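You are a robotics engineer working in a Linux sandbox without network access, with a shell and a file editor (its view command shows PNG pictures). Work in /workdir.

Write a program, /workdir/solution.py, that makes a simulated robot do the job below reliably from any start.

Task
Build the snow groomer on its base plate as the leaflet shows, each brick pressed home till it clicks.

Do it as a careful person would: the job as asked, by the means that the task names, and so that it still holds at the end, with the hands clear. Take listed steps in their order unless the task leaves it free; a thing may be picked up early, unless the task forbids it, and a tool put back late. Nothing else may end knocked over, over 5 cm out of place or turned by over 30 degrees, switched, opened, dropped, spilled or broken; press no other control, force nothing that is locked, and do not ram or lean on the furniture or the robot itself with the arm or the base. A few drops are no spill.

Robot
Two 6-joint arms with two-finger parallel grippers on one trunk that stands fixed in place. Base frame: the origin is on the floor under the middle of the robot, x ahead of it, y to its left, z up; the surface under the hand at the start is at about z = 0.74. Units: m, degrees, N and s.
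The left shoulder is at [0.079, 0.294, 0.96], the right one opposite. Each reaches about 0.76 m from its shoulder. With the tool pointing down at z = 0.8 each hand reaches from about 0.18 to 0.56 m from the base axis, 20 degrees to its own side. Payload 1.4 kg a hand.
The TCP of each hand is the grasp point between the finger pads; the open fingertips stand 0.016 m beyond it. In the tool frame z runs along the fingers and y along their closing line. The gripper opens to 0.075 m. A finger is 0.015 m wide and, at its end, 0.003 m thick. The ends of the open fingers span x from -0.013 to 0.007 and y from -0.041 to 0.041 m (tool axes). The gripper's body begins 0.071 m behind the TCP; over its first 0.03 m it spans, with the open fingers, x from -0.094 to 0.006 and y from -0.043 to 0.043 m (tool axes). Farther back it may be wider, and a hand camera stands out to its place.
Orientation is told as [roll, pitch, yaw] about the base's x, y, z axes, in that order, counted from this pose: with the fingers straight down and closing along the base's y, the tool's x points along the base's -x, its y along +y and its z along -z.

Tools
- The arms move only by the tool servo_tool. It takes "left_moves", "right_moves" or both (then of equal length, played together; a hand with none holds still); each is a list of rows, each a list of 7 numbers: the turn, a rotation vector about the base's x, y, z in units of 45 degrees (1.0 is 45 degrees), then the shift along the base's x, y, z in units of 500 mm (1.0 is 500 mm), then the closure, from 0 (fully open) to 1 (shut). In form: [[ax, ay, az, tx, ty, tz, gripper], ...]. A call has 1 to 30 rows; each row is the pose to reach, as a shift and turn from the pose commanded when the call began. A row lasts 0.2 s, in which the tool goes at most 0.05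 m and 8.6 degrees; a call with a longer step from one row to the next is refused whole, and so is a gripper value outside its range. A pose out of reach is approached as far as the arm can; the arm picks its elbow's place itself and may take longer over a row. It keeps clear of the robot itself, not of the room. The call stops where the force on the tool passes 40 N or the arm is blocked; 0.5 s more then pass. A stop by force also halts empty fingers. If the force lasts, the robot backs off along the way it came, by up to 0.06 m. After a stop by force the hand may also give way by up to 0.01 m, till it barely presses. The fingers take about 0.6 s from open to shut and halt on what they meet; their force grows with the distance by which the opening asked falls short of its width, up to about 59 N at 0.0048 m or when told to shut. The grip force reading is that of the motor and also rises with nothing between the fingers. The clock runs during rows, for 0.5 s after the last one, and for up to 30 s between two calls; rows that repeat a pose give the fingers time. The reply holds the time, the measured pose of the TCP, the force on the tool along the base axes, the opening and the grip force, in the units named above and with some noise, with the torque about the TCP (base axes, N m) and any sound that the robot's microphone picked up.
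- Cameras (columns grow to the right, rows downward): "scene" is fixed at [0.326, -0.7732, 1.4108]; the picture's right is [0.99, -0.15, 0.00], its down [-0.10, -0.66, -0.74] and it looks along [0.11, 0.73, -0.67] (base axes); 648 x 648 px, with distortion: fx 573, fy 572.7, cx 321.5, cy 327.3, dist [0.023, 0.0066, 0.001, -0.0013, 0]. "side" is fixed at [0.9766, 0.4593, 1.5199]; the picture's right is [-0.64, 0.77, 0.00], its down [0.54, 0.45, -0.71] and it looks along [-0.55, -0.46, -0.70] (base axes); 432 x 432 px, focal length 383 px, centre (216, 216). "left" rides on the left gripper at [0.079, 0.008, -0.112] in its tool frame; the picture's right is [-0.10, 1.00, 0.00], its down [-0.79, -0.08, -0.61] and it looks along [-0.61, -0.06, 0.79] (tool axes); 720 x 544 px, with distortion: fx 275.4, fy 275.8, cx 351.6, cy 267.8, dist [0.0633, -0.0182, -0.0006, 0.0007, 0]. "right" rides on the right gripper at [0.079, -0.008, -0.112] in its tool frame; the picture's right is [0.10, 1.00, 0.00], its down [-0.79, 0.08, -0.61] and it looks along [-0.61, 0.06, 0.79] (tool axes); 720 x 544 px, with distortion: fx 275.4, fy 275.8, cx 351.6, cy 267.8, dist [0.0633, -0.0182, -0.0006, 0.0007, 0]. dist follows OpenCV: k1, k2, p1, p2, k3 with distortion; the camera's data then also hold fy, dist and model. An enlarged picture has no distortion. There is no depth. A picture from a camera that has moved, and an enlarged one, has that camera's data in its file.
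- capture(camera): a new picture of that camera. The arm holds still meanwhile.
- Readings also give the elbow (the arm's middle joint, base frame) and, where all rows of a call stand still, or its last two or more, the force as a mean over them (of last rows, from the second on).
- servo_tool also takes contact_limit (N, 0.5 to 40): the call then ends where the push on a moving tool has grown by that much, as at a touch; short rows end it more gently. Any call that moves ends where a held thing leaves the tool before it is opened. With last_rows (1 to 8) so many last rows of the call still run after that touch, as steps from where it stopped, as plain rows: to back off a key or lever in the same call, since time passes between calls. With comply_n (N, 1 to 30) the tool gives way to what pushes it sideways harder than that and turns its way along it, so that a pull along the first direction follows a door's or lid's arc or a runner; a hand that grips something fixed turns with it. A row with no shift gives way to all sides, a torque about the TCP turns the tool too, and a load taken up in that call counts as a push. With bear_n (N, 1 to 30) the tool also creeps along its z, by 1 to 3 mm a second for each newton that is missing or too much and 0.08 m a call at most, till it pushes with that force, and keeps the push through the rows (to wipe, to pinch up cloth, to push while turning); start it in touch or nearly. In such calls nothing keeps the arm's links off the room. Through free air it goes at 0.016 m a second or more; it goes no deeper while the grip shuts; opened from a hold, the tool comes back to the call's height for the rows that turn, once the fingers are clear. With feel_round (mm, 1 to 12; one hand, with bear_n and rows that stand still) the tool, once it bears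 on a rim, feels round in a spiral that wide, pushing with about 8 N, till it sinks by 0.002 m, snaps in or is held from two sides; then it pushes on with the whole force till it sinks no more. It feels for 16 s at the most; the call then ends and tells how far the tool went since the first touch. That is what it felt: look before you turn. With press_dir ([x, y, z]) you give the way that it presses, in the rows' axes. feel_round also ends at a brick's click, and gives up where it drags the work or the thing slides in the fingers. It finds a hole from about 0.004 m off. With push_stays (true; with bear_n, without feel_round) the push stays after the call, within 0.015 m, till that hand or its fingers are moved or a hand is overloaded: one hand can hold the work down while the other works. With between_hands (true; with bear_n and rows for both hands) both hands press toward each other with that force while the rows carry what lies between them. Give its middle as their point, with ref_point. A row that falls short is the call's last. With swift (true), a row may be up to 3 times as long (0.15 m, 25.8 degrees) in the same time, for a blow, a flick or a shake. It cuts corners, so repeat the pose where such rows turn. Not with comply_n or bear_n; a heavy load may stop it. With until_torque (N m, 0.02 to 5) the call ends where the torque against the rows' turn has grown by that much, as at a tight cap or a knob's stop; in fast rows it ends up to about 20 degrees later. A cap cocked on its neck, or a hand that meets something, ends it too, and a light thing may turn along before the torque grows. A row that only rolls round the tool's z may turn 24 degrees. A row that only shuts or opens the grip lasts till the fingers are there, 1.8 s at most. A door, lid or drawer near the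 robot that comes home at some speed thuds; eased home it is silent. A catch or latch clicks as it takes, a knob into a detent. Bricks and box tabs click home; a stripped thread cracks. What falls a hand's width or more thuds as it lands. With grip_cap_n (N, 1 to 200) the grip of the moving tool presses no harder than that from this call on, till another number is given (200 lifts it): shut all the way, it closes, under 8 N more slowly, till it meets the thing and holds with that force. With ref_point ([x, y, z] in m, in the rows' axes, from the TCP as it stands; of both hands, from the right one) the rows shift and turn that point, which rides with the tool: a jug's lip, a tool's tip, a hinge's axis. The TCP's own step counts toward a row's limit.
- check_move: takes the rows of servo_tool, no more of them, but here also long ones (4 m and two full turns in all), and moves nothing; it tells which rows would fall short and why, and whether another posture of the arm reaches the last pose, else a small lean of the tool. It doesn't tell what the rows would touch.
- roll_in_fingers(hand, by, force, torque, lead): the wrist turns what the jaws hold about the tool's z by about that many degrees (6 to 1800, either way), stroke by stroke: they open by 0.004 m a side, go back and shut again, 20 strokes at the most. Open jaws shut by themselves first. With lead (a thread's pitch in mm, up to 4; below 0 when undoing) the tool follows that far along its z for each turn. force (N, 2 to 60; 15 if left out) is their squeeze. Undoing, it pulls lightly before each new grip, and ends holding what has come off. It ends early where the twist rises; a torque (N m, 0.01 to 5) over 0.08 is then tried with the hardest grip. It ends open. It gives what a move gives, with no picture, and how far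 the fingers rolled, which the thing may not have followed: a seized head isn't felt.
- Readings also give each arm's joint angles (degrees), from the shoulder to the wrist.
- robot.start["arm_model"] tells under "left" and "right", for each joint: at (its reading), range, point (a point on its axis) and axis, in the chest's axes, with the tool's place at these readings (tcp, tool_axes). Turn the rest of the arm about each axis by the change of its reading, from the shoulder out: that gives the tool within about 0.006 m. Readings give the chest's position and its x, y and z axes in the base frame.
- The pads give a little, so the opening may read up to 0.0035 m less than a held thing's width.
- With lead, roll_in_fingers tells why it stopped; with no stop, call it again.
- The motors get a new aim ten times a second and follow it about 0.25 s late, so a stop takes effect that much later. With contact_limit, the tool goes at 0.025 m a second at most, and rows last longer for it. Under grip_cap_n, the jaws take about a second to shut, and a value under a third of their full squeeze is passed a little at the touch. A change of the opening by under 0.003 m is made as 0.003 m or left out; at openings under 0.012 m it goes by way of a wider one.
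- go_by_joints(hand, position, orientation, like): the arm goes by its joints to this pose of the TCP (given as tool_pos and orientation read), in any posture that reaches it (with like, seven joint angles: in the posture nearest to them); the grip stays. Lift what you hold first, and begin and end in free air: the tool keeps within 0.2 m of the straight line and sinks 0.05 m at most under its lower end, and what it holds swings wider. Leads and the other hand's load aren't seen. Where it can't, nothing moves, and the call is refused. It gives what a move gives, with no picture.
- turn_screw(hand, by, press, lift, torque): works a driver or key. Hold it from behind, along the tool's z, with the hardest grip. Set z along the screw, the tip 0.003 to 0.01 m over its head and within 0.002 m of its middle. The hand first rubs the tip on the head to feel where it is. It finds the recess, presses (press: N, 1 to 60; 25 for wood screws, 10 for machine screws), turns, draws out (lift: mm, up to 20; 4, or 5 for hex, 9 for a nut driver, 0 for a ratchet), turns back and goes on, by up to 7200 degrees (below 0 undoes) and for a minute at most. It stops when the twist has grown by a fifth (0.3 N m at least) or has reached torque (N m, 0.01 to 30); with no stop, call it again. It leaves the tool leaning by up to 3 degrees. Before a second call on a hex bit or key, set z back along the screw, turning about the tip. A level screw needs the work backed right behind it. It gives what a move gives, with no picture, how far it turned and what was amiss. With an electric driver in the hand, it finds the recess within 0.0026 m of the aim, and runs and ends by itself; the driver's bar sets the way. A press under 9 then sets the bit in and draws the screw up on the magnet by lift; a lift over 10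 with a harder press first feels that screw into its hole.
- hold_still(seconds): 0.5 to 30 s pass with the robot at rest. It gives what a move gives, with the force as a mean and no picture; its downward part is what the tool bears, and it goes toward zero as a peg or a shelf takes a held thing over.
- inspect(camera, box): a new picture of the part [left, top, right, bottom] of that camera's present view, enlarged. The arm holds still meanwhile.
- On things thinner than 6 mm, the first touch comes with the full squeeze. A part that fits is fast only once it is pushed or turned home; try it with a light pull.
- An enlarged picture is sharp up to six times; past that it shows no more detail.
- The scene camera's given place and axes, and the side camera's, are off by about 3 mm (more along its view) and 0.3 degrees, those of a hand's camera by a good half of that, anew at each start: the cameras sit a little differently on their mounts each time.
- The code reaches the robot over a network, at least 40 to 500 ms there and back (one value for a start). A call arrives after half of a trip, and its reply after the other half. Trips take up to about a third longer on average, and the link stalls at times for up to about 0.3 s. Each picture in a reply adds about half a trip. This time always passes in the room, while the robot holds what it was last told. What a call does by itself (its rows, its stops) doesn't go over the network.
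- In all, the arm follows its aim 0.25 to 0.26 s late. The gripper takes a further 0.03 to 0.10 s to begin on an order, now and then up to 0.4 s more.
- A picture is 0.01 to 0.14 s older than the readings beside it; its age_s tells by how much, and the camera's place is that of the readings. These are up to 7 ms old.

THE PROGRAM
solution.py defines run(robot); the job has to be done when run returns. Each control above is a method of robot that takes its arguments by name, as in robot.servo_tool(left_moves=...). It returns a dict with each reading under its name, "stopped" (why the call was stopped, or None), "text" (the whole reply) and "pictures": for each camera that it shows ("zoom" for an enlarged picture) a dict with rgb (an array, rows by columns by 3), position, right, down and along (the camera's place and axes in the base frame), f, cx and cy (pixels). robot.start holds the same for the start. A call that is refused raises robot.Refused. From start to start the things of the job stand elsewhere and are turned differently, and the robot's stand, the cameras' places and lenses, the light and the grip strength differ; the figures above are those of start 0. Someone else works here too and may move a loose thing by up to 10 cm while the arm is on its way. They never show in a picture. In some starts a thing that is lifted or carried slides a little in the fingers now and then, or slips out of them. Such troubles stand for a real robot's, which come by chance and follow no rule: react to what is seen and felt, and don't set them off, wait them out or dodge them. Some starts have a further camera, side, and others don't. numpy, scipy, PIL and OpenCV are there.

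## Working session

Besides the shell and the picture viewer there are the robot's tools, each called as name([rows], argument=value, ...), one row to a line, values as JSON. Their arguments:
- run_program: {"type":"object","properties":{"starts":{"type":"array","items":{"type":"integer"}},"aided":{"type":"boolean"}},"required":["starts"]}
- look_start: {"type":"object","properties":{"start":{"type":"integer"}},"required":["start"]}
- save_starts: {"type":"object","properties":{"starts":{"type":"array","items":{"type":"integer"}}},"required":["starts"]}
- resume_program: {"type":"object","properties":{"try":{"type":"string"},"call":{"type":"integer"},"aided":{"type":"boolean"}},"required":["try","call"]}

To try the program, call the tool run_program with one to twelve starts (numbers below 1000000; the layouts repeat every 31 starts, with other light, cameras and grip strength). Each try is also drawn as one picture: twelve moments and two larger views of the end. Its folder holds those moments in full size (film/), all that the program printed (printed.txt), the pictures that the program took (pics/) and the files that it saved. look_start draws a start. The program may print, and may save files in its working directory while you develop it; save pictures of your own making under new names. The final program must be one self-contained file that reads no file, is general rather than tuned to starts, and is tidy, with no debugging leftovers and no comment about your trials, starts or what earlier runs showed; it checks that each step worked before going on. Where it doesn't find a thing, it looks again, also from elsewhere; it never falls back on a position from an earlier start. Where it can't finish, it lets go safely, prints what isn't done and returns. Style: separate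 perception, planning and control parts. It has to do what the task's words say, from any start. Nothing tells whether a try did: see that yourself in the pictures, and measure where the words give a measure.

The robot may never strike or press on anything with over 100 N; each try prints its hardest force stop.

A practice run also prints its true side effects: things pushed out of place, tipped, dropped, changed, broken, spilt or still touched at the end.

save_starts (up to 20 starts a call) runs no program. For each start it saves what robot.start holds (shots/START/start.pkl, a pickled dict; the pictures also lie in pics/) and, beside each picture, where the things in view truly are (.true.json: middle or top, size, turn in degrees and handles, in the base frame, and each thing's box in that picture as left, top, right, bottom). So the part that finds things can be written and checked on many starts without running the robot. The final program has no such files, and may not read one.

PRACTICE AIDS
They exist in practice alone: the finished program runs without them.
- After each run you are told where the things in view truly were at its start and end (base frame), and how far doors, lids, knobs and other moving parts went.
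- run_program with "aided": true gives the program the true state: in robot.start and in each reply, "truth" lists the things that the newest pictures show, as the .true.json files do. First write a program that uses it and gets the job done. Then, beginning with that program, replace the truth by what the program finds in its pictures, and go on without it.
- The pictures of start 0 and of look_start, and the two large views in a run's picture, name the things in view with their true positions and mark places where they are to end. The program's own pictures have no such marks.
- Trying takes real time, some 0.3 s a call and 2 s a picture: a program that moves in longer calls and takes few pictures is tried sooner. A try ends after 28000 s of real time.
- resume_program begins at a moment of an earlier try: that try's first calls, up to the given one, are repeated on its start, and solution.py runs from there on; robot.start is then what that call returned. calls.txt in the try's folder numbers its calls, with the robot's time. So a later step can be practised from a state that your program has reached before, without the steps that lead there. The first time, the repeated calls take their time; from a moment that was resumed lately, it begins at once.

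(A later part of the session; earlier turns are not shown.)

```bash
cd /workdir; cat src/d_survey.py src/f_plan.py
```

```text
# ======================================================================================
# Perception: finding things by their colour against the mat
# ======================================================================================

WORK_AREA = np.array([[0.15, -0.85], [0.95, 0.85]])     # least and greatest x and y that are looked at


def in_work_area(points):
    return ((points[..., :2] > WORK_AREA[0]) & (points[..., :2] < WORK_AREA[1])).all(-1)


def silhouette(view, points, grow=0):
    mask = np.zeros(view.valid.shape, np.uint8)
    if (apply(inv(view.pose), points)[:, 2] > 0.02).all():
        hull = cv2.convexHull(np.round(view.project(points)).astype(np.int32))
        cv2.fillConvexPoly(mask, hull, 1)
        if grow:
            cv2.polylines(mask, [hull], True, 1, 2 * int(np.ceil(grow)))
    return mask > 0


def morph(mask, operation, size):
    kernel = cv2.getStructuringElement(cv2.MORPH_ELLIPSE, (int(size) | 1,) * 2)
    return cv2.morphologyEx(mask.astype(np.uint8), operation, kernel) > 0


def regions(mask):
    """The connected parts of a mask, largest first."""
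    count, labels, stats, _ = cv2.connectedComponentsWithStats(mask.astype(np.uint8))
    return [labels == i for i in sorted(range(1, count), key=lambda i: -stats[i, 4])[:60] if stats[i, 4] >= 8]


def pixels_of(mask):
    return np.argwhere(mask)[:, ::-1].astype(float)


class Colours:
    """Sorts the pixels of a view by their tint, measured against the green of the mat."""

    def __init__(self, view, table, like=None):
        red, green, blue = np.moveaxis(view.log, 2, 0)
        tint, self.level = np.dstack([red - green, blue - green]), view.log.mean(2)
        grid = np.stack(np.meshgrid(*map(np.arange, view.size)), -1).astype(float)
        self.ground = view.onto_level(grid, table)
        self.open = (view.valid > 0) & in_work_area(self.ground) & ~view.hand_mask
        green = self.open & (tint[..., 0] < -0.03) & (abs(tint[..., 1] + 0.33) < 0.2) & (self.level > 3.8)
        if green.sum() > 5000:
            self.mat_tint, self.mat_level = np.median(tint[green], axis=0), np.median(self.level[green])
        else:
            self.mat_tint, self.mat_level = (like.mat_tint, like.mat_level) if like else ((-0.14, -0.29), 4.8)
        a, b = np.moveaxis(tint - self.mat_tint, 2, 0)
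        self.mat = self.open & (np.hypot(a, 0.8 * b) < 0.1) & (self.level > self.mat_level - 0.9)
        rest = self.open & ~self.mat
        self.kinds = {"blue": rest & (b - a > 0.27) & (a < 0.04), "red": rest & (a > 0.42) & (b > -0.2 * a),
                      "warm": rest & (a > 0.15) & (b < -0.2 * a - 0.1)}
        self.kinds["plain"] = rest & ~np.any(list(self.kinds.values()), axis=0)


def fit_outline(view, shape, pose, mask):
    """Moves the pose till the shape's silhouette has the extent of the mask in all directions."""
    angles = np.arange(32) * np.pi / 16
    ways = np.array([np.cos(angles), np.sin(angles)])
    extent = (pixels_of(mask) @ ways).max(0) - 0.6      # blur spreads a patch
    per_mm = view.scale(pose[:3, 3]) / 1000

    def misfit(x):
        drawn = (view.project(apply(pose @ twist(x), shape.outline)) @ ways).max(0)
        return np.r_[(drawn - extent) / per_mm, x / view.leeway]

    return pose @ twist(least_squares(misfit, np.zeros(6), x_scale=view.leeway, loss="cauchy", f_scale=2.5).x)


def fit_model(view, parts, guesses, others=(), span=0.006):
    """The pose and score of the plate with what is built on it; the studs repeat, so their neighbours are tried."""
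    def weighed(pose):
        edges = Edges(view, parts, pose, others)
        return ((edges.agreement(pose) - 0.3) * (1 + edges.on_body)).sum() if len(edges) else -np.inf, pose

    poses = [search(view, parts, pose, [span, span, 0, 0, 0, 4 * span], FREE, others, step=0.002, tries=2)[0] for pose in guesses]
    fits = [weighed(pose) for pose in poses + [refine([view], parts, pose, FREE, others) for pose in guesses]]
    evidence, best = max(fits, key=lambda fit: fit[0])
    for _ in range(3 if span > 0.004 else 0):
        fits = [weighed(refine([view], parts, best @ frame((u * PITCH, v * PITCH, 0)), FREE, others))
                for u, v in itertools.product((-1, 0, 1), repeat=2) if u or v]
        more, other = max(fits, key=lambda fit: fit[0])
        if more < evidence + 10:
            break
        evidence, best = more, other
    return best, match(view, parts, best, others)


def plate_guesses(view, colours, table, bridge):
    """Poses of the plate that the blue patches of a view suggest; gaps of `bridge` pixels don't part a patch."""
    blue = morph(colours.kinds["blue"], cv2.MORPH_OPEN, 3)
    for patch in regions(morph(blue, cv2.MORPH_CLOSE, bridge))[:4]:
        ground = view.onto_level(pixels_of(patch), table + THIN)
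        centre, sides, angle = cv2.minAreaRect(ground[:, :2].astype(np.float32))
        if 0.13 < max(sides) < 0.29 and 0.08 < min(sides) < 0.2:
            guess = upright(*centre, table, np.radians(angle + 90 * (sides[0] < sides[1])))
            yield fit_outline(view, BASE_PLATE, guess, patch)


def find_plate(camera, wide, world):
    """The pose of the plate that a wide view shows and the enlarged view that it was fitted in, or None."""
    colours, bridge = Colours(wide, world.table), 25 if world.built else 7
    for guess in plate_guesses(wide, colours, world.table, bridge):
        view = camera.look(apply(guess, BASE_PLATE.corners * 1.25), 160)
        close = plate_guesses(view, Colours(view, world.table, colours), world.table, bridge * view.f[0] / wide.f[0])
        guess = next(close, guess)
        ends = guess @ BASE_PLATE.turns
        if not world.built:
            ends = [min(ends, key=lambda end: 0 if world.plate is None else gap(end, world.plate)[1])]
        pose, score = max((fit_model(view, world.model(), [end]) for end in ends), key=lambda fit: fit[1])
        if score > 0.6:
            return pose, view


KINDS = {"red": "red", "yellow": "warm", "orange": "warm", "black": "plain", "grey": "plain", "white": "plain"}
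SHADES = {"black": -1.33, "grey": -0.23, "white": 0.31}       # log brightness against the mat's


@dataclass(eq=False)
class Find:
    """A brick seen in a view; `shade` tells black, grey and white ones of one shape apart."""
    shape: Shape
    pose: np.ndarray
    score: float
    shade: float


def covered(view, things, grow):
    """The pixels on which these things, given as (shape, pose), show."""
    mask = np.zeros(view.valid.shape, bool)
    for shape, pose in things:
        mask |= silhouette(view, apply(pose, shape.outline), grow * view.scale(pose[:3, 3]))
    return mask


def patches(view, colours, known, grow):
    """The patches on the mat that the known things don't account for, as (kind of colour, mask)."""
    taken, found = covered(view, known, grow), []
    calm = colours.mat | taken | view.hand_mask
    for kind in ("red", "warm", "plain"):
        for patch in regions(morph(colours.kinds[kind] & ~taken, cv2.MORPH_OPEN, 3)):
            ground = colours.ground[patch]
            per_mm = view.scale(ground.mean(0)) / 1000
            ring = morph(patch, cv2.MORPH_DILATE, 9 + 8 * per_mm) & ~morph(patch, cv2.MORPH_DILATE, 5)
            thick = cv2.distanceTransform(patch.astype(np.uint8), cv2.DIST_L2, 3).max() + 0.5
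            if (80 < patch.sum() / per_mm ** 2 < 16000 and thick / per_mm > 3.5 and np.ptp(ground, axis=0).max() < 0.3
                    and colours.mat[ring].mean() > 0.25 and calm[ring].mean() > 0.4):
                found.append((kind, patch))
    return found


def shade_of(view, colours, shape, pose):
    """How bright the brick is against the mat round it. A face may glare, so the darker parts count more."""
    body = silhouette(view, apply(pose, shape.corners * 0.92))
    ring = silhouette(view, apply(pose, shape.outline), 0.02 * view.scale(pose[:3, 3])) & colours.mat
    ground = np.percentile(colours.level[ring], 70) if ring.any() else colours.mat_level
    return np.percentile(colours.level[body], (10, 75)) @ (0.6, 0.4) - ground if body.any() else 0.0


def shades_in(view, bricks, table):
    """The shades of those bricks that a wide view shows whole, by brick."""
    colours, shades = Colours(view, table), {}
    for brick in bricks:
        pixels = view.project(apply(brick.pose, brick.shape.corners))
        if view.inside(pixels, 8).all() and view.at(colours.open, pixels).all():
            pose, score = search(view, alone(brick.shape), brick.pose, [0.014, 0.014, 0, 0, 0, 0], NEARBY, step=0.002, tries=2)
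            if score > 0.35 and not is_gone(view, colours, brick.shape, pose):
                shades[brick] = shade_of(view, colours, brick.shape, pose)
    return shades


def fit_patch(view, colours, patch, shapes, table, others):
    """The brick, of these shapes and standing on the table, that fits a patch best."""
    ground = view.onto_level(pixels_of(patch), table + BRICK / 2)
    middle, extent = ground.mean(0), np.linalg.norm(ground - ground.mean(0), axis=1).max()
    finds = []
    for shape in shapes:
        guess = upright(*view.onto_level(pixels_of(patch).mean(0), table + shape.height / 2)[:2], table, 0)
        span = np.clip(extent - shape.radius, 0.008, 0.03)
        whirl = 0 if len(shape.studs) == 1 else shape.period / 2
        pose, score = search(view, alone(shape), guess, [span, span, 0, 0, 0, whirl], ON_TABLE, others, step=0.002)
        mask = silhouette(view, apply(pose, shape.corners)) & colours.open
        if mask.any():
            score += 0.3 * (mask[patch].mean() - 1) - 0.8 * colours.mat[mask].mean()
            finds.append(Find(shape, pose, score, shade_of(view, colours, shape, pose)))
    return max(finds, key=lambda find: find.score, default=None)


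def build_of(shape):
    return (KINDS[shape.colour], shape.form, shape.height, *shape.half)


def alike(a, b):
    """Whether two shapes differ in nothing but their shade."""
    return build_of(a) == build_of(b)


def is_gone(view, colours, shape, pose):
    """Whether a view shows bare mat where the brick should be."""
    mask = silhouette(view, apply(pose, shape.corners))
    return mask.sum() > 20 and colours.mat[mask].mean() > 0.8


def find_bricks(camera, wide, colours, world, wanted):
    """The missing bricks that show in a wide view at places that are `wanted`; each is looked at closely."""
    shapes = world.missing()
    spots = [wide.onto_level(pixels_of(patch), world.table + BRICK / 2)
             for kind, patch in patches(wide, colours, world.things(), 0.009)
             if any(KINDS[shape.colour] == kind for shape in shapes) and wide.inside(pixels_of(patch), 2).all()]
    spots = sorted((spot for spot in spots if wanted(spot.mean(0))), key=lambda spot: np.linalg.norm(spot[0] - wide.eye))
    finds = []
    while spots:
        view = camera.look(spots[0], wide.scale(spots[0][0]) * 0.33)
        shown = [spot is spots[0] or view.inside(view.project(spot), 12).all() for spot in spots]
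        middles = np.array([spot.mean(0) for spot, seen in zip(spots, shown) if seen])
        spots = [spot for spot, seen in zip(spots, shown) if not seen]
        close, tried = Colours(view, world.table, colours), np.zeros(view.valid.shape, bool)
        for _ in range(3):
            known = world.things() + [(find.shape, find.pose) for find in finds]
            for kind, patch in patches(view, close, known, 0.004):
                middle = view.onto_level(pixels_of(patch).mean(0), world.table + BRICK / 2)
                if tried[patch].mean() < 0.9 and np.linalg.norm(middles - middle, axis=1).min() < 0.05:
                    fitting = {build_of(shape): shape for shape in shapes if KINDS[shape.colour] == kind}.values()
                    find = fit_patch(view, close, patch, fitting, world.table, known)
                    if find and find.score > 0.5:
                        finds.append(find)
                    else:
                        tried |= patch
    return finds


NEARBY = np.array([0.01, 0.01, 0.004, 0.015, 0.015, 0.2])
SEATED = np.array([0.0003, 0.0003, 0.0003, 0.003, 0.003, 0.003])
IN_FINGERS = np.array([0.002, 0.002, 0.002, 0.02, 0.02, 0.02])


def fit_near(view, shape, pose, span, others):
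    """The pose and score of a brick that is thought to lie within `span` of this pose."""
    whirl = 0 if len(shape.studs) == 1 else min(0.2, 15 * span)
    return search(view, alone(shape), pose, [span, span, 0, 0, 0, whirl], NEARBY, others)


def elsewhere(view, shape, pose, others):
    """Where a brick is if a view plainly shows that it doesn't have this pose, else None."""
    there = match(view, alone(shape), refine([view], alone(shape), pose, SEATED, others), others)
    better, score = search(view, alone(shape), pose, [0.006, 0.006, 0.004, 0, 0, 0.1], NEARBY, others, step=0.002)
    return better if there < 0.15 or score > max(there + 0.15, 0.45) else None


def fit_held(view, shape, held, sure):
    """The pose in the tool's frame and the score of a brick in the fingers; `sure` is the score that it last had."""
    pose = refine([view], alone(shape), view.tool @ held, IN_FINGERS)
    fits = [(pose, match(view, alone(shape), pose))]
    edges = Edges(view, alone(shape), pose)
    if fits[0][1] < sure - 0.08 and len(edges) > 10:
        grid = pose_grid(view.tool, [0.01, 0.003, 0.01, 0, 0.35, 0], [0.0015, 0.0015, 0.0015, 1, 0.07, 1]) @ held
        for index in np.argsort(-edges.score(grid, 0.0008 * view.scale(pose[:3, 3]), most=200))[:12:3]:
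            pose = refine([view], alone(shape), grid[index], 2 * IN_FINGERS, reaches=(7, 5, 3, 2, 1.5, 1.5))
            fits.append((pose, match(view, alone(shape), pose)))
    pose, score = max(fits, key=lambda fit: fit[1])
    return inv(view.tool) @ pose, score


def find_stray(view, shape, last, world):
    """The brick that fell from this pose, or None."""
    things, finds = world.things(), []
    for drop in np.arange(0, last[2, 3] - world.table + 0.003, 0.006):
        pose, score = search(view, alone(shape), raised(last, -drop), [0.02, 0.02, 0, 0, 0, 0.3], FREE, things, step=0.002)
        finds.append(Find(shape, pose, score, 0))
    return max((find for find in finds if find.score > 0.55), key=lambda find: find.score, default=None)


# ======================================================================================
# Planning: what is where, and how much room it leaves
# ======================================================================================

@dataclass(eq=False)
class Brick:
    shape: Shape
    pose: np.ndarray
    shades: list = field(default_factory=list)
    astray: bool = False        # it doesn't stand upright on the mat


class Mat:
    """The part of the table that has been seen to be bare mat, with the holes that things make filled in."""

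    CELL = 0.005

    def __init__(self):
        axes = [np.arange(low, high, self.CELL) for low, high in WORK_AREA.T]
        self.cells = np.stack(np.meshgrid(*axes, indexing="ij"), -1)
        self.seen = np.zeros(self.cells.shape[:2], bool)
        self.inset = np.zeros(self.seen.shape)

    def add(self, view, colours, table):
        points = np.dstack([self.cells, np.full(self.seen.shape, table)])
        pixels = view.project(points)
        self.seen |= morph(view.inside(pixels) & view.at(colours.mat, pixels), cv2.MORPH_OPEN, 3)
        whole = morph(np.pad(self.seen, 40), cv2.MORPH_CLOSE, 0.17 / self.CELL)
        self.inset = cv2.distanceTransform(whole.astype(np.uint8), cv2.DIST_L2, 5)[40:-40, 40:-40] * self.CELL

    def depth(self, points):
        """How far inside the mat's edge the points are."""
        index = np.round((points[..., :2] - WORK_AREA[0]) / self.CELL).astype(int).clip(0, np.array(self.seen.shape) - 1)
        return self.inset[index[..., 0], index[..., 1]]


class World:
    """What the robot knows of the table and the things on it."""

    def __init__(self):
        self.table, self.mat = TABLE, Mat()
        self.plate, self.plate_lost = None, False
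        self.loose, self.built, self.in_hand = [], [], None
        self.dropped = []       # bricks that got away, with the poses that they last had

    def model(self, without=None):
        """The plate and what is built on it, in the plate's frame."""
        return alone(BASE_PLATE) + [(seat.shape, seat.pose) for seat in self.built if seat is not without]

    def bricks(self, without=None):
        return [(brick.shape, brick.pose) for brick in self.loose if brick is not without]

    def things(self, without=None):
        model = [] if self.plate is None else [(shape, self.plate @ pose) for shape, pose in self.model(without)]
        return model + self.bricks(without)

    def to_build(self):
        return [seat for seat in LEAFLET if seat not in self.built]

    def missing(self):
        """The shapes that are still needed and whose places aren't known."""
        shapes = [seat.shape for seat in self.to_build()]
        for brick in filter(None, self.loose + [self.in_hand]):
            shapes.remove(brick.shape)
        return shapes

    def add(self, finds):
        """Takes in the finds that stand for missing bricks, best first."""
        for find in sorted(finds, key=lambda find: -find.score):
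            fitting = [shape for shape in self.missing() if alike(shape, find.shape)]
            if fitting and all(gap(brick.pose, find.pose)[0] > 0.014 for brick in self.loose):
                self.loose.append(Brick(fitting[0], self.level(find.pose), [find.shade]))
        self.name_by_shade()

    def lookalikes(self):
        """The loose bricks that only their shade tells apart."""
        return [brick for brick in self.loose if alike(brick.shape, GREY_2X4)]

    def name_by_shade(self):
        bricks = self.lookalikes()
        shapes = [shape for shape in self.missing() + [brick.shape for brick in bricks] if alike(shape, GREY_2X4)]
        if bricks:
            misfit = np.subtract.outer([np.median(b.shades) for b in bricks], [SHADES[s.colour] for s in shapes]) ** 2
            for i, j in zip(*linear_sum_assignment(misfit * [[min(len(b.shades), 5)] for b in bricks])):
                bricks[i].shape = shapes[j]

    def level(self, pose):
        """The pose as it must be for a thing that stands on the table."""
        return upright(*pose[:2, 3], self.table, yaw_of(pose))

    def place(self, brick, pose):
        """Notes where a brick lies."""
        corners = apply(inv(self.plate) @ pose, brick.shape.corners)
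        brick.astray = tilt_of(pose) > 0.12 or (abs(corners[:, :2]) < BASE_PLATE.half - 0.003).all(1).any()
        brick.pose = pose if brick.astray else self.level(pose)


class Blocks:
    """Upright boxes that stand for things, two for each: one for its body and one for its studs."""

    def __init__(self, things):
        rows = []
        for shape, pose in things:
            if tilt_of(pose) < 0.08:
                low, high = shape.studs.min(0), shape.studs.max(0)
                x, y, top = apply(pose, (low + high) / 2)
                rows.append([*pose[:2, 3], yaw_of(pose), *shape.half, top])
                rows.append([x, y, yaw_of(pose), *((high - low)[:2] / 2 + STUD_RADIUS), top + STUD_HEIGHT])
            else:
                points = apply(pose, shape.outline)
                centre, sides, angle = cv2.minAreaRect(points[:, :2].astype(np.float32))
                rows += [[*centre, np.radians(angle), sides[0] / 2, sides[1] / 2, points[:, 2].max()]] * 2
        rows = np.array(rows).reshape(-1, 6)
        self.centre, self.yaw, self.half, self.top = rows[:, :2], rows[:, 2], rows[:, 3:5], rows[:, 5]

    def beside(self, points):
        """The level distance from each point to each box."""
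        x, y = np.moveaxis(points[..., None, :2] - self.centre, -1, 0)
        cos, sin = np.cos(self.yaw), np.sin(self.yaw)
        return np.hypot(np.maximum(abs(x * cos + y * sin) - self.half[:, 0], 0),
                        np.maximum(abs(y * cos - x * sin) - self.half[:, 1], 0))

    def room(self, points):
        """The distance, sideways or upward, from each point to each box."""
        return np.maximum(self.beside(points), points[..., 2:] - self.top)

    def lift(self, points, aside):
        """How far the points have to rise to be over every box that is within `aside` of them."""
        return np.where(self.beside(points) < aside, self.top - points[:, 2:], -1).max(initial=-1)


@functools.lru_cache(None)
def footing(shape):
    """Points all round the underside of a shape."""
    return shape.points[shape.on_body & (shape.points[:, 2] < 0.001)][::2]


def route(arm, start, goal, points, world, over):
    """Poses that take the hand up, across and down; `points` ride with the tool and pass over all things."""
    ends = arm.joints(np.array([start, goal]))
    if np.isnan(ends).any():
        return [goal]
    ends += arm.offsets(ends)
    count = 1 + int(max(gap(start, goal)[0] / 0.025, np.degrees(abs(ends[1] - ends[0]).max()) / 6))
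    blocks, poses, needed = Blocks(world.things()), [], world.table + BRICK + STUD_HEIGHT + over
    for share in np.linspace(0, 1, count + 1):
        pose = arm.kinematics.forward(ends[0] + share * (ends[1] - ends[0]))
        pose[2, 3] = start[2, 3] + share * (goal - start)[2, 3]
        swept = apply(pose, points)
        poses.append((pose, swept[:, 2].min()))
        needed = max(needed, swept[:, 2].min() + blocks.lift(swept, 0.02) + over)
    across = [within_reach(arm, raised(pose, max(0, needed - lowest))) for pose, lowest in poses]
    return across[:1] + across + across[-1:] + [goal]


def within_reach(arm, pose):
    """The pose itself, or the nearest one toward the arm's base that the arm reaches."""
    inward = unit(np.r_[arm.base - pose[:2, 3], 0])
    for distance in np.arange(0, 0.05, 0.004):
        if arm.margin(shifted(pose, inward * distance)) > 0:
            return shifted(pose, inward * distance)
    return pose


def stance(arm, azimuth, radius, height, tilt, spin=0):
    """A tool pose given round the arm's base; angles in degrees."""
    azimuth, tilt, spin = np.radians([azimuth, tilt, spin])
    position = np.r_[arm.base + radius * np.array([np.cos(azimuth), np.sin(azimuth)]), TABLE + height]
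    return frame(position, tool_rotation(azimuth, tilt) @ turn(UP * spin))


def calibration_poses(arm, plate, count):
    """Poses of widely differing joint angles from which the hand's camera has a clear view of the plate."""
    inward = -np.sign(arm.base[1])
    poses = np.array([stance(arm, inward * azimuth, *rest) for azimuth in (-25, 0, 20, 40)
                      for rest in itertools.product((0.22, 0.33, 0.44), (0.14, 0.24), (-15, 5, 25, 45), range(-90, 91, 30))])
    corners, good = apply(plate, BASE_PLATE.corners), []
    for pose in poses[arm.margin(poses) > 10]:
        camera = pose @ arm.true_mount()
        x, y, z = apply(inv(camera), corners).T
        sight = camera[:3, 3] - plate[:3, 3]
        if (z > 0.05).all() and (abs(x / z) < 1.0).all() and (abs(y / z + 0.5) < 0.33).all() \
                and unit(sight)[2] > 0.4 and apply(pose, HAND)[:, 2].min() > TABLE + 0.12:
            good.append(pose)
    if not good:
        return []
    joints = arm.joints(np.array(good)) * [1, 1, 1, 1, 1, 0.4]
    chosen = [int(np.argmin([np.linalg.norm((pose - plate)[:3, 3]) for pose in good]))]
    while len(chosen) < min(count, len(good)):
        chosen.append(int(np.linalg.norm(joints[:, None] - joints[chosen], axis=2).min(1).argmax()))
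    return [good[i] for i in sorted(chosen, key=lambda i: joints[i, 5])]
```

```bash
cd /workdir; cat src/g_grasps.py
```

```text
# ======================================================================================
# Planning: how to hold a brick
# ======================================================================================

TILTS = (-30, -20, -10, 0, 10, 20, 30, 35, 40, 45, 50, 55)
PAD = box_points((-0.0075, 0, TIP - 0.03), (0.007, 0, TIP), 0.001)
STUD_PAIR = PITCH + 2 * STUD_RADIUS


@dataclass(eq=False)
class Grasp:
    pose: np.ndarray            # the tool in the brick's frame once the fingers are shut
    approach: np.ndarray        # the same before they shut; a brick that is taken askew turns in them
    width: float
    opening: float
    cost: float
    pressing: float             # the further cost of pressing the brick home with it
    touch: bool                 # the fingertips are set down on a face before they shut

    @property
    def bearing(self):
        return tuple(np.round(self.approach[:3, :3], 2).flat)

    @property
    def release(self):
        return min(self.opening, self.width + 0.006)


def finger_pose(tilt, low, top):
    """The tool with its lowest corner at `low` and the part of its pads below `top` centred on the origin."""
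    rotation = tool_rotation(0, np.radians(tilt))
    pad = PAD @ rotation.T
    z = low - pad[:, 2].min()
    return frame((-pad[pad[:, 2] + z <= top, 0].mean(), 0, z), rotation)


def make_grasp(heading, place, tilt, low, top, width, spare, cost, pressing, touch, skew=0):
    centre, fingers = upright(0, 0, 0, heading) @ frame((*place, 0)), finger_pose(tilt, low, top)
    opening = min(OPEN, width / np.cos(skew) + 0.02 * abs(np.tan(skew)) + spare)
    pressing += 0.5 * (tilt / 10) ** 2 + 3 * (abs(tilt) > 20) if abs(tilt) <= 30 else np.inf
    return Grasp(centre @ fingers, centre @ upright(0, 0, 0, skew) @ fingers, width, opening,
                 cost + (tilt / 40) ** 2, pressing, touch)


def far_grasps(shape, heading, length, width, top):
    """Grasps for a brick at the end of the arm's reach: by its near end, or askew."""
    cost, least = 0.5 * (width > 0.05) + (top < shape.height), 0.003 if top > LIP else 0.0015
    tall = top > LIP and (shape.form != "slope" or np.cos(heading) > 0.5)
    for tilt, low in [(45, least), (50, least), (53, least)] + ([(56, 0.009)] if tall else []):
        tips = apply(finger_pose(tilt, low, top), PAD)
        ahead = tips[tips[:, 2] <= top, 0].max()
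        end = 0.006 if shape.form == "round" else 0.012 - length / 2
        yield make_grasp(heading, (end - ahead, 0), tilt, low, top, width, 0.02, cost + 1.2, np.inf, False)
        for skew in np.radians([-30, -15, 15, 30]) if width < 0.05 and shape.form != "round" else ():
            along = min(0, end + width / 2 * abs(np.tan(skew)) + 0.003 - ahead)
            yield make_grasp(heading, (along, 0), tilt, low, top, width, 0.014, cost + 2 + 4 * abs(skew), np.inf, False, skew)


def side_grasps(shape):
    for heading in np.arange(0, 2 * np.pi - 0.01, np.pi / (6 if shape.form == "round" else 2)):
        lengthwise = abs(np.cos(heading)) > 0.5
        length, width = 2 * (shape.half if lengthwise else shape.half[::-1])
        top = LIP if shape.form == "slope" and not lengthwise else shape.height
        if width > OPEN - 0.008:
            continue
        ends = [0] + [side * (length / 2 - 0.012) for side in (-1, 1) if length > 0.05]
        for tilt, low, along, spare in itertools.product(TILTS, (0.004, 0.0085) if top > LIP else (0.0015,), ends, (0.02, 0.01)):
            cost = 0.4 * (spare < 0.015) + 0.5 * (width > 0.05) + 0.2 * (low > 0.005) + 20 * abs(along) + (top < shape.height)
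            pressing = np.inf if along or top < shape.height else 0
            yield make_grasp(heading, (along, 0), tilt, low, top, width, spare, cost, pressing, False)
        yield from far_grasps(shape, heading, length, width, top)


def stud_grasps(shape):
    """Grasps across two rows of studs: upright fingers span two studs of each row, tilted ones take one."""
    for heading in np.arange(4) * np.pi / 2:
        studs = np.round(apply(upright(0, 0, 0, -heading), shape.studs)[:, :2], 4)
        columns, rows = np.unique(studs[:, 0]), np.unique(studs[:, 1])
        for tilt in TILTS:
            stops = columns if abs(tilt) > 10 else (columns[1:] + columns[:-1]) / 2
            for place in itertools.product(stops, (rows[1:] + rows[:-1]) / 2):
                off = np.linalg.norm(place)
                if shape is BASE_PLATE or off < 0.02:
                    yield make_grasp(heading, place, tilt, shape.height, shape.height + STUD_HEIGHT, STUD_PAIR, 0.004,
                                     1.5 + 10 * off + 2 * (len(rows) > 2), 0 if off < 0.001 else np.inf, True)


@functools.lru_cache(None)
def grasps_of(shape):
    found = list(side_grasps(shape)) + list(stud_grasps(shape) if shape in (BASE_PLATE, RED_2X6, RED_PLATE) else ())
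    return [grasp for grasp in found if apply(grasp.pose, HAND)[:, 2].min() > 0.008]


@functools.lru_cache(None)
def pokes_at(seat):
    """Ways to press on a built brick with shut fingertips, in the plate's frame: a list for each spot, the middle first."""
    shape, top = seat.shape, seat.shape.height + STUD_HEIGHT
    x, rows = shape.studs[:, 0].mean(), np.unique(shape.studs[:, 1])
    pokes = [make_grasp(heading, (0, 0), tilt, top, top + 0.002, 0, 0, (tilt / 20) ** 2, 0, True)
             for heading in np.arange(8) * np.pi / 4 for tilt in TILTS if -10 <= tilt <= 35]
    spots = [seat.pose @ frame((x, y, 0)) for y in [0] + [row for row in sorted(rows, key=abs) if abs(row) > PITCH]]
    return [[replace(poke, pose=spot @ poke.pose, approach=spot @ poke.pose) for poke in pokes] for spot in spots]


def reach_margin(arm, poses):
    """How far these poses, and those a little over them, are from the ends of the arm's reach."""
    return np.minimum(arm.margin(poses), arm.margin(raised(poses, 0.04)))


def reach_cost(arm, poses):
    margin = reach_margin(arm, poses)
    return np.where(margin > 3.5, (np.maximum(18 - margin, 0) / 8) ** 2, np.inf)


def spare_room(blocks, pose, grasp, opening):
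    """For each thing, how much more room it leaves the hand than that needs; the need grows away from the tips."""
    points = hand_points(grasp.width, opening)
    need = 0.001 + 0.05 * (TIP - points[:, 2:])
    room = blocks.room(apply(raised(pose, 0.0015 * grasp.touch), points)) - need
    return room.min(0).reshape(-1, 2).min(1)


def crowding(spare):
    return float(((0.01 - spare.clip(0, 0.01)) / 0.01).max(initial=0) ** 2) * 2


@functools.lru_cache(None)
def built_before(seat):
    return Blocks(alone(BASE_PLATE) + [(s.shape, s.pose) for s in LEAFLET[:LEAFLET.index(seat)]])


@functools.lru_cache(None)
def seat_grasps(seat):
    """The grasps that can press a brick home at this seat, as (grasp, the brick's place on the plate, cost)."""
    found = []
    for grasp in grasps_of(seat.shape):
        for place in seat.pose @ seat.shape.turns if np.isfinite(grasp.pressing) else ():
            spare = spare_room(built_before(seat), place @ grasp.pose, grasp, grasp.release).min()
            if spare > 0:
                found.append((grasp, place, grasp.pressing + 0.7 * (1 - min(spare / 0.002, 1))))
    return found


def one_per_bearing(options, bearing, cost):
    """The cheapest of the options for each bearing, cheapest first."""
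    best = {}
    for option in sorted(options, key=cost):
        best.setdefault(bearing(option), option)
    return list(best.values())


# ======================================================================================
# Planning: what to do next
# ======================================================================================

RELAY = 3.0     # the cost of setting a brick down and taking it up again


@dataclass
class Hold:
    """A way to take a thing; the bricks in `blockers` have to be moved first."""
    cost: float
    arm: ArmModel
    grasp: Grasp
    blockers: list = field(default_factory=list)


@dataclass
class Step:
    """Take the brick to the goal: a pose on the table or, with a seat, on the plate. With no brick, drag the plate."""
    cost: float
    hold: Hold
    brick: Brick
    goal: np.ndarray
    seat: Seat = None


def cheapest(steps):
    return min(filter(None, steps), key=lambda step: step.cost, default=None)


def plate_path(start, goal, count):
    """Poses from the start to one goal or to each of a stack of them."""
    goal = np.asarray(goal)[..., None, :, :]
    share = np.linspace(0, 1, count)
    yaw = yaw_of(start) + share * wrap(np.arctan2(goal[..., 1, 0], goal[..., 0, 0]) - yaw_of(start))
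    return level_poses(start[:3, 3] + share[:, None] * (goal - start)[..., :3, 3], yaw)


def level_poses(positions, yaws):
    positions, yaws = np.broadcast_arrays(positions, np.asarray(yaws)[..., None])
    poses = np.zeros(positions.shape[:-1] + (4, 4))
    poses[..., 0, 0] = poses[..., 1, 1] = np.cos(yaws[..., 0])
    poses[..., 1, 0], poses[..., 0, 1] = np.sin(yaws[..., 0]), -np.sin(yaws[..., 0])
    poses[..., :3, 3], poses[..., 2, 2], poses[..., 3, 3] = positions, 1, 1
    return poses


def carried(poses, points):
    """The points as they lie for each pose of a stack."""
    return points @ np.swapaxes(poses[..., :3, :3], -1, -2) + poses[..., None, :3, 3]


class Planner:
    """Chooses the next step: bring the plate within reach, clear a brick away, bring one nearer or build it in."""

    YAWS = np.radians(np.arange(0, 360, 15))

    def __init__(self, arms, world):
        self.arms, self.world = arms, world
        self.site = None        # where the plate is to be dragged
        self.arrived = False    # it has been there
        self.shunned = {}       # further costs of bearings that failed, by (arm, shape, bearing)
        self.bad_spots = NO_POINTS    # where a brick couldn't be set down

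    def shun(self, step):
        key = (step.hold.arm, step.brick and step.brick.shape, step.hold.grasp.bearing)
        self.shunned[key] = self.shunned.get(key, 0) + 1.0

    def next_step(self):
        """The next step, or None if there is no way on."""
        step = None
        if self.site is not None and (self.at_site() or not self.arrived):
            step = self.step_for_site()
        if step is None:
            self.site, self.arrived = self.choose_site(), False
            step = None if self.site is None else self.step_for_site()
        return step

    def at_site(self):
        return (gap(self.site, self.world.plate) < (0.015, 0.15)).all()

    def step_for_site(self):
        world = self.world
        for brick in world.loose:
            if brick.astray:
                return self.unblocked(self.clear(brick))
        if not self.at_site():
            return self.toward_site()
        self.site, self.arrived = world.plate, True
        seat = world.to_build()[0]
        steps = [self.fetch(brick, seat) for brick in world.loose if brick.shape is seat.shape]
        return self.unblocked(cheapest(steps))

    def spots(self, step):
        axes = [np.arange(low, high, step) for low, high in WORK_AREA.T]
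        return np.stack(np.meshgrid(*axes, [self.world.table], indexing="ij"), -1).reshape(-1, 3)

    def distance(self, points):
        """From the nearest arm's base."""
        return np.min([np.linalg.norm(points[..., :2] - arm.base, axis=-1) for arm in self.arms], axis=0)

    # ---- the plate

    def building_cost(self, plates):
        total = np.zeros(len(plates))
        for seat in self.world.to_build():
            alive, best = np.flatnonzero(np.isfinite(total)), np.full(len(plates), np.inf)
            options = [option for option in seat_grasps(seat) if np.allclose(option[1], seat.pose)]
            for grasp, place, cost in one_per_bearing(options, lambda o: o[0].bearing, lambda o: o[0].cost + o[2]):
                for arm in self.arms:
                    near = alive[(np.linalg.norm(plates[alive, :2, 3] - arm.base, axis=1) < 0.62)
                                 & (best[alive] > grasp.cost + cost)]
                    best[near] = np.minimum(best[near], grasp.cost + cost + reach_cost(arm, plates[near] @ place @ grasp.pose))
            total += best
        return total

    def in_the_way(self, sites):
        """For each site, which loose bricks the plate would come too near on its way there."""
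        paths, found = plate_path(self.world.plate, sites, 7), []
        for brick in self.world.loose:
            points = apply(brick.pose, brick.shape.corners[::1 + 3 * (brick.shape.form == "round")])
            local = (np.r_[points, [points.mean(0)]] - paths[..., None, :3, 3]) @ paths[..., :3, :3]
            apart = np.linalg.norm((abs(local[..., :2]) - BASE_PLATE.half).clip(0), axis=-1).min(-1)
            found.append(apart.min(-1) < np.minimum(0.02, apart[..., 0] - 0.003))
        return np.array(found, bool).reshape(-1, len(sites)).T

    def choose_site(self):
        """The pose of the plate that weighs easy building best against the work of getting it there."""
        plate, spots = self.world.plate, self.spots(0.02)
        spots = spots[(np.linalg.norm(spots - plate[:3, 3], axis=1) < 0.35) & (self.distance(spots) < 0.56)
                      & (self.world.mat.depth(spots) > BASE_PLATE.half[1])]
        sites = level_poses(spots[:, None], self.YAWS).reshape(-1, 4, 4)
        sites = sites[abs(wrap(np.arctan2(sites[:, 1, 0], sites[:, 0, 0]) - yaw_of(plate))) < np.radians(95)]
        depth = self.world.mat.depth(carried(plate_path(plate, sites, 7), footing(BASE_PLATE)[::8])).min(-1)
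        sites = np.r_[[plate], sites[(depth[:, -1] > 0.012) & (depth.min(1) >= np.minimum(0.01, depth[:, 0] - 0.004))]]
        swing = np.linalg.norm((sites - plate)[:, :3, 0], axis=1)
        cost = 10 * np.linalg.norm((sites - plate)[:, :3, 3], axis=1) + swing + 0.6 * RELAY * self.in_the_way(sites).sum(1)
        cost[1:] += RELAY
        ends = [np.eye(4)] + [upright(0, 0, 0, np.pi)] * (not self.world.built)
        costs = np.array([cost + self.building_cost(sites @ end) for end in ends])
        end, index = np.unravel_index(costs.argmin(), costs.shape)
        self.world.plate = plate @ ends[end]
        return sites[index] @ ends[end] if np.isfinite(costs.min()) else None

    def swept(self):
        """Points that the plate will pass over."""
        points = box_points((*-BASE_PLATE.half, 0), (*BASE_PLATE.half, 0), 0.025)
        return carried(plate_path(self.world.plate, self.site, 7), points).reshape(-1, 3)

    def toward_site(self):
        world = self.world
        bricks = list(itertools.compress(world.loose, self.in_the_way(self.site[None])[0]))
        if bricks:
            return self.unblocked(cheapest(map(self.clear, bricks)))
        path, grasps, options = plate_path(world.plate, self.site, 9), grasps_of(BASE_PLATE), []
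        for arm in self.arms:
            costs = np.maximum.accumulate(reach_cost(arm, path @ np.array([g.pose for g in grasps])[:, None]), axis=1)
            for grasp, cost in zip(grasps, costs):
                last = np.isfinite(cost).sum() - 1
                if last > 1:
                    options.append((cost[last] + grasp.cost + 3 * (len(path) - 1 - last)
                                    + self.shunned.get((arm, None, grasp.bearing), 0), arm, grasp, last))
        built, loose = Blocks(world.model()[1:]), Blocks(world.bricks())
        for cost, arm, grasp, last in sorted(options, key=lambda option: option[0]):
            if spare_room(built, grasp.pose, grasp, grasp.opening).min(initial=1) > 0.003 and all(
                    spare_room(loose, pose @ grasp.pose, grasp, grasp.opening).min(initial=1) > 0.003 for pose in path[:last + 1]):
                return Step(cost, Hold(cost, arm, grasp), None, path[last])

    # ---- the bricks

    def obstacles(self, brick):
        """Blocks for all other things, and a function that turns the room among them into a cost and blockers."""
        blocks, others = Blocks(self.world.things(brick)), [b for b in self.world.loose if b is not brick]
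        fixed = len(self.world.model())

        def judge(pose, grasp, opening, among=slice(None)):
            spare = spare_room(blocks, pose, grasp, opening)
            blockers = list(itertools.compress(others, spare[fixed:] < 0.001))
            if spare[:fixed][among].min(initial=1) < 0:
                return np.inf, []
            return crowding(np.r_[spare[:fixed][among], spare[fixed:]]) + 1.5 * RELAY * len(blockers), blockers

        return blocks, judge

    def holds(self, brick):
        grasps, judge, found = grasps_of(brick.shape), self.obstacles(brick)[1], []
        poses = brick.pose @ np.array([grasp.approach for grasp in grasps])
        for arm in self.arms:
            for grasp, pose, cost in zip(grasps, poses, reach_cost(arm, poses)):
                if np.isfinite(cost):
                    more, blockers = judge(pose, grasp, grasp.opening)
                    cost += more + grasp.cost + self.shunned.get((arm, brick.shape, grasp.bearing), 0)
                    found += [Hold(cost, arm, grasp, blockers)] * bool(np.isfinite(cost))
        return found

    def seatings(self, seat):
        """The ways to press a brick home with the plate at its site: (cost, place) by (arm, grasp)."""
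        options, found = seat_grasps(seat), {}
        poses = self.site @ np.array([place @ grasp.pose for grasp, place, _ in options])
        for arm in self.arms:
            for (grasp, place, cost), more in zip(options, reach_cost(arm, poses)):
                if cost + more < found.get((arm, grasp), [np.inf])[0]:
                    found[arm, grasp] = cost + more, place
        return found

    def fetch(self, brick, seat):
        """The brick's next step on its way to the seat."""
        holds, seatings, steps = self.holds(brick), self.seatings(seat), []
        judge = self.obstacles(brick)[1]
        for hold in holds:
            if (hold.arm, hold.grasp) in seatings:
                cost, place = seatings[hold.arm, hold.grasp]
                more, blockers = judge(self.site @ place @ hold.grasp.pose, hold.grasp, hold.grasp.release, slice(0))
                both = Hold(hold.cost, hold.arm, hold.grasp, hold.blockers + blockers)
                steps.append(Step(hold.cost + cost + more, both, brick, place, seat))
        if min([step.cost for step in steps], default=np.inf) > RELAY:
            steps.append(self.relay(brick, holds, seatings, NO_POINTS))
        return cheapest(steps)

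    def clear(self, brick, keep_out=NO_POINTS, holds=None):
        """A step that takes the brick off the plate's way and the given points, to where it is handy later."""
        seat = next(seat for seat in self.world.to_build() if seat.shape is brick.shape)
        return self.relay(brick, holds or self.holds(brick), self.seatings(seat), keep_out, haste=0.3)

    def unblocked(self, step, keep_out=NO_POINTS, depth=3):
        """The step itself, or one that moves a brick that is in its way."""
        if not step or not step.hold.blockers:
            return step
        grasp, poses = step.hold.grasp, [step.brick.pose] + ([self.site @ step.goal] if step.seat else [])
        points = np.vstack([apply(pose @ grasp.approach, hand_points(grasp.width, grasp.opening)) for pose in poses])
        keep_out = np.r_[keep_out, points[points[:, 2] < self.world.table + 0.045]]
        steps = [self.clear(brick, keep_out) for brick in step.hold.blockers] if depth else []
        return self.unblocked(cheapest(steps), keep_out, depth - 1)

    def free_spots(self, brick, blocks, keep_out):
        """Spots on the mat with room for the brick, and what their crowding costs."""
        spots = self.spots(0.02)
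        spots = spots[(self.world.mat.depth(spots) > brick.shape.radius + 0.012) & (self.distance(spots) < 0.6)]
        taken = np.r_[keep_out, self.bad_spots, self.swept()]
        apart = np.minimum(blocks.beside(spots).min(1),
                           np.linalg.norm(spots[:, None, :2] - taken[:, :2], axis=2).min(1) - 0.015) - brick.shape.radius
        free = apart > 0.012
        return spots[free], 2 * (1 - np.minimum(apart[free] / 0.045, 1)) ** 2

    def relay(self, brick, holds, seatings, keep_out, haste=1.0):
        """The best step that sets the brick down elsewhere; `haste` weighs how handy it then lies for its seat."""
        blocks, judge = self.obstacles(brick)
        spots, crowded = self.free_spots(brick, blocks, keep_out)
        poses = level_poses(spots[:, None], self.YAWS).reshape(-1, 4, 4)
        finals = one_per_bearing(seatings, lambda key: (key[0], key[1].bearing), lambda key: seatings[key][0] + key[1].cost)
        if not len(poses) or not finals:
            return None
        onward = 2.5 * RELAY + 40 * np.maximum(np.linalg.norm(poses[:, :2, 3] - finals[0][0].base, axis=1) - 0.42, 0)
        after = np.full(len(poses), -1)
        for index, (arm, grasp) in enumerate(finals[:40]):
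            least = seatings[arm, grasp][0] + grasp.cost
            near = np.flatnonzero((np.linalg.norm(poses[:, :2, 3] - arm.base, axis=1) < 0.62) & (onward > least))
            cost = least + reach_cost(arm, poses[near] @ grasp.pose)
            after[near[cost < onward[near]]] = index
            onward[near] = np.minimum(onward[near], cost)
        base = RELAY + haste * onward + np.repeat(crowded, len(self.YAWS)) + 2 * np.linalg.norm((poses - brick.pose)[:, :2, 3], axis=1)
        best = None
        for hold in one_per_bearing(holds, lambda h: (h.arm, h.grasp.bearing), lambda h: h.cost)[:30]:
            near = np.flatnonzero((np.linalg.norm(poses[:, :2, 3] - hold.arm.base, axis=1) < 0.62)
                                  & (base + hold.cost < (best.cost if best else np.inf)))
            costs = base[near] + hold.cost + reach_cost(hold.arm, poses[near] @ hold.grasp.pose)
            for cost, index in sorted(zip(costs, near))[:40]:
                if cost >= (best.cost if best else np.inf):
                    break
                more, blockers = judge(poses[index] @ hold.grasp.pose, hold.grasp, hold.grasp.opening)
                if after[index] >= 0:
                    grasp = finals[after[index]][1]
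                    more += haste * judge(poses[index] @ grasp.pose, grasp, grasp.opening)[0]
                if not blockers and cost + more < (best.cost if best else np.inf):
                    best = Step(cost + more, hold, brick, poses[index])
        return best

    def set_aside(self, brick, hold):
        """A step that sets down the brick that is in a hand."""
        if self.site is None:
            self.site = self.choose_site()
        return None if self.site is None else self.clear(brick, holds=[hold])

    def tamps(self, seat):
        """For each free spot on a built brick, the best way to press there with shut fingertips."""
        blocks, plate, found = Blocks(self.world.things(seat)), self.world.plate, []
        for pokes in pokes_at(seat):
            free = [poke for poke in pokes if spare_room(blocks, plate @ poke.pose, poke, 0).min() > 0]
            holds = [Hold(poke.cost + reach_cost(arm, plate @ poke.pose), arm, poke) for poke in free for arm in self.arms]
            found.append(cheapest(hold for hold in holds if np.isfinite(hold.cost)))
        return list(filter(None, found))
```

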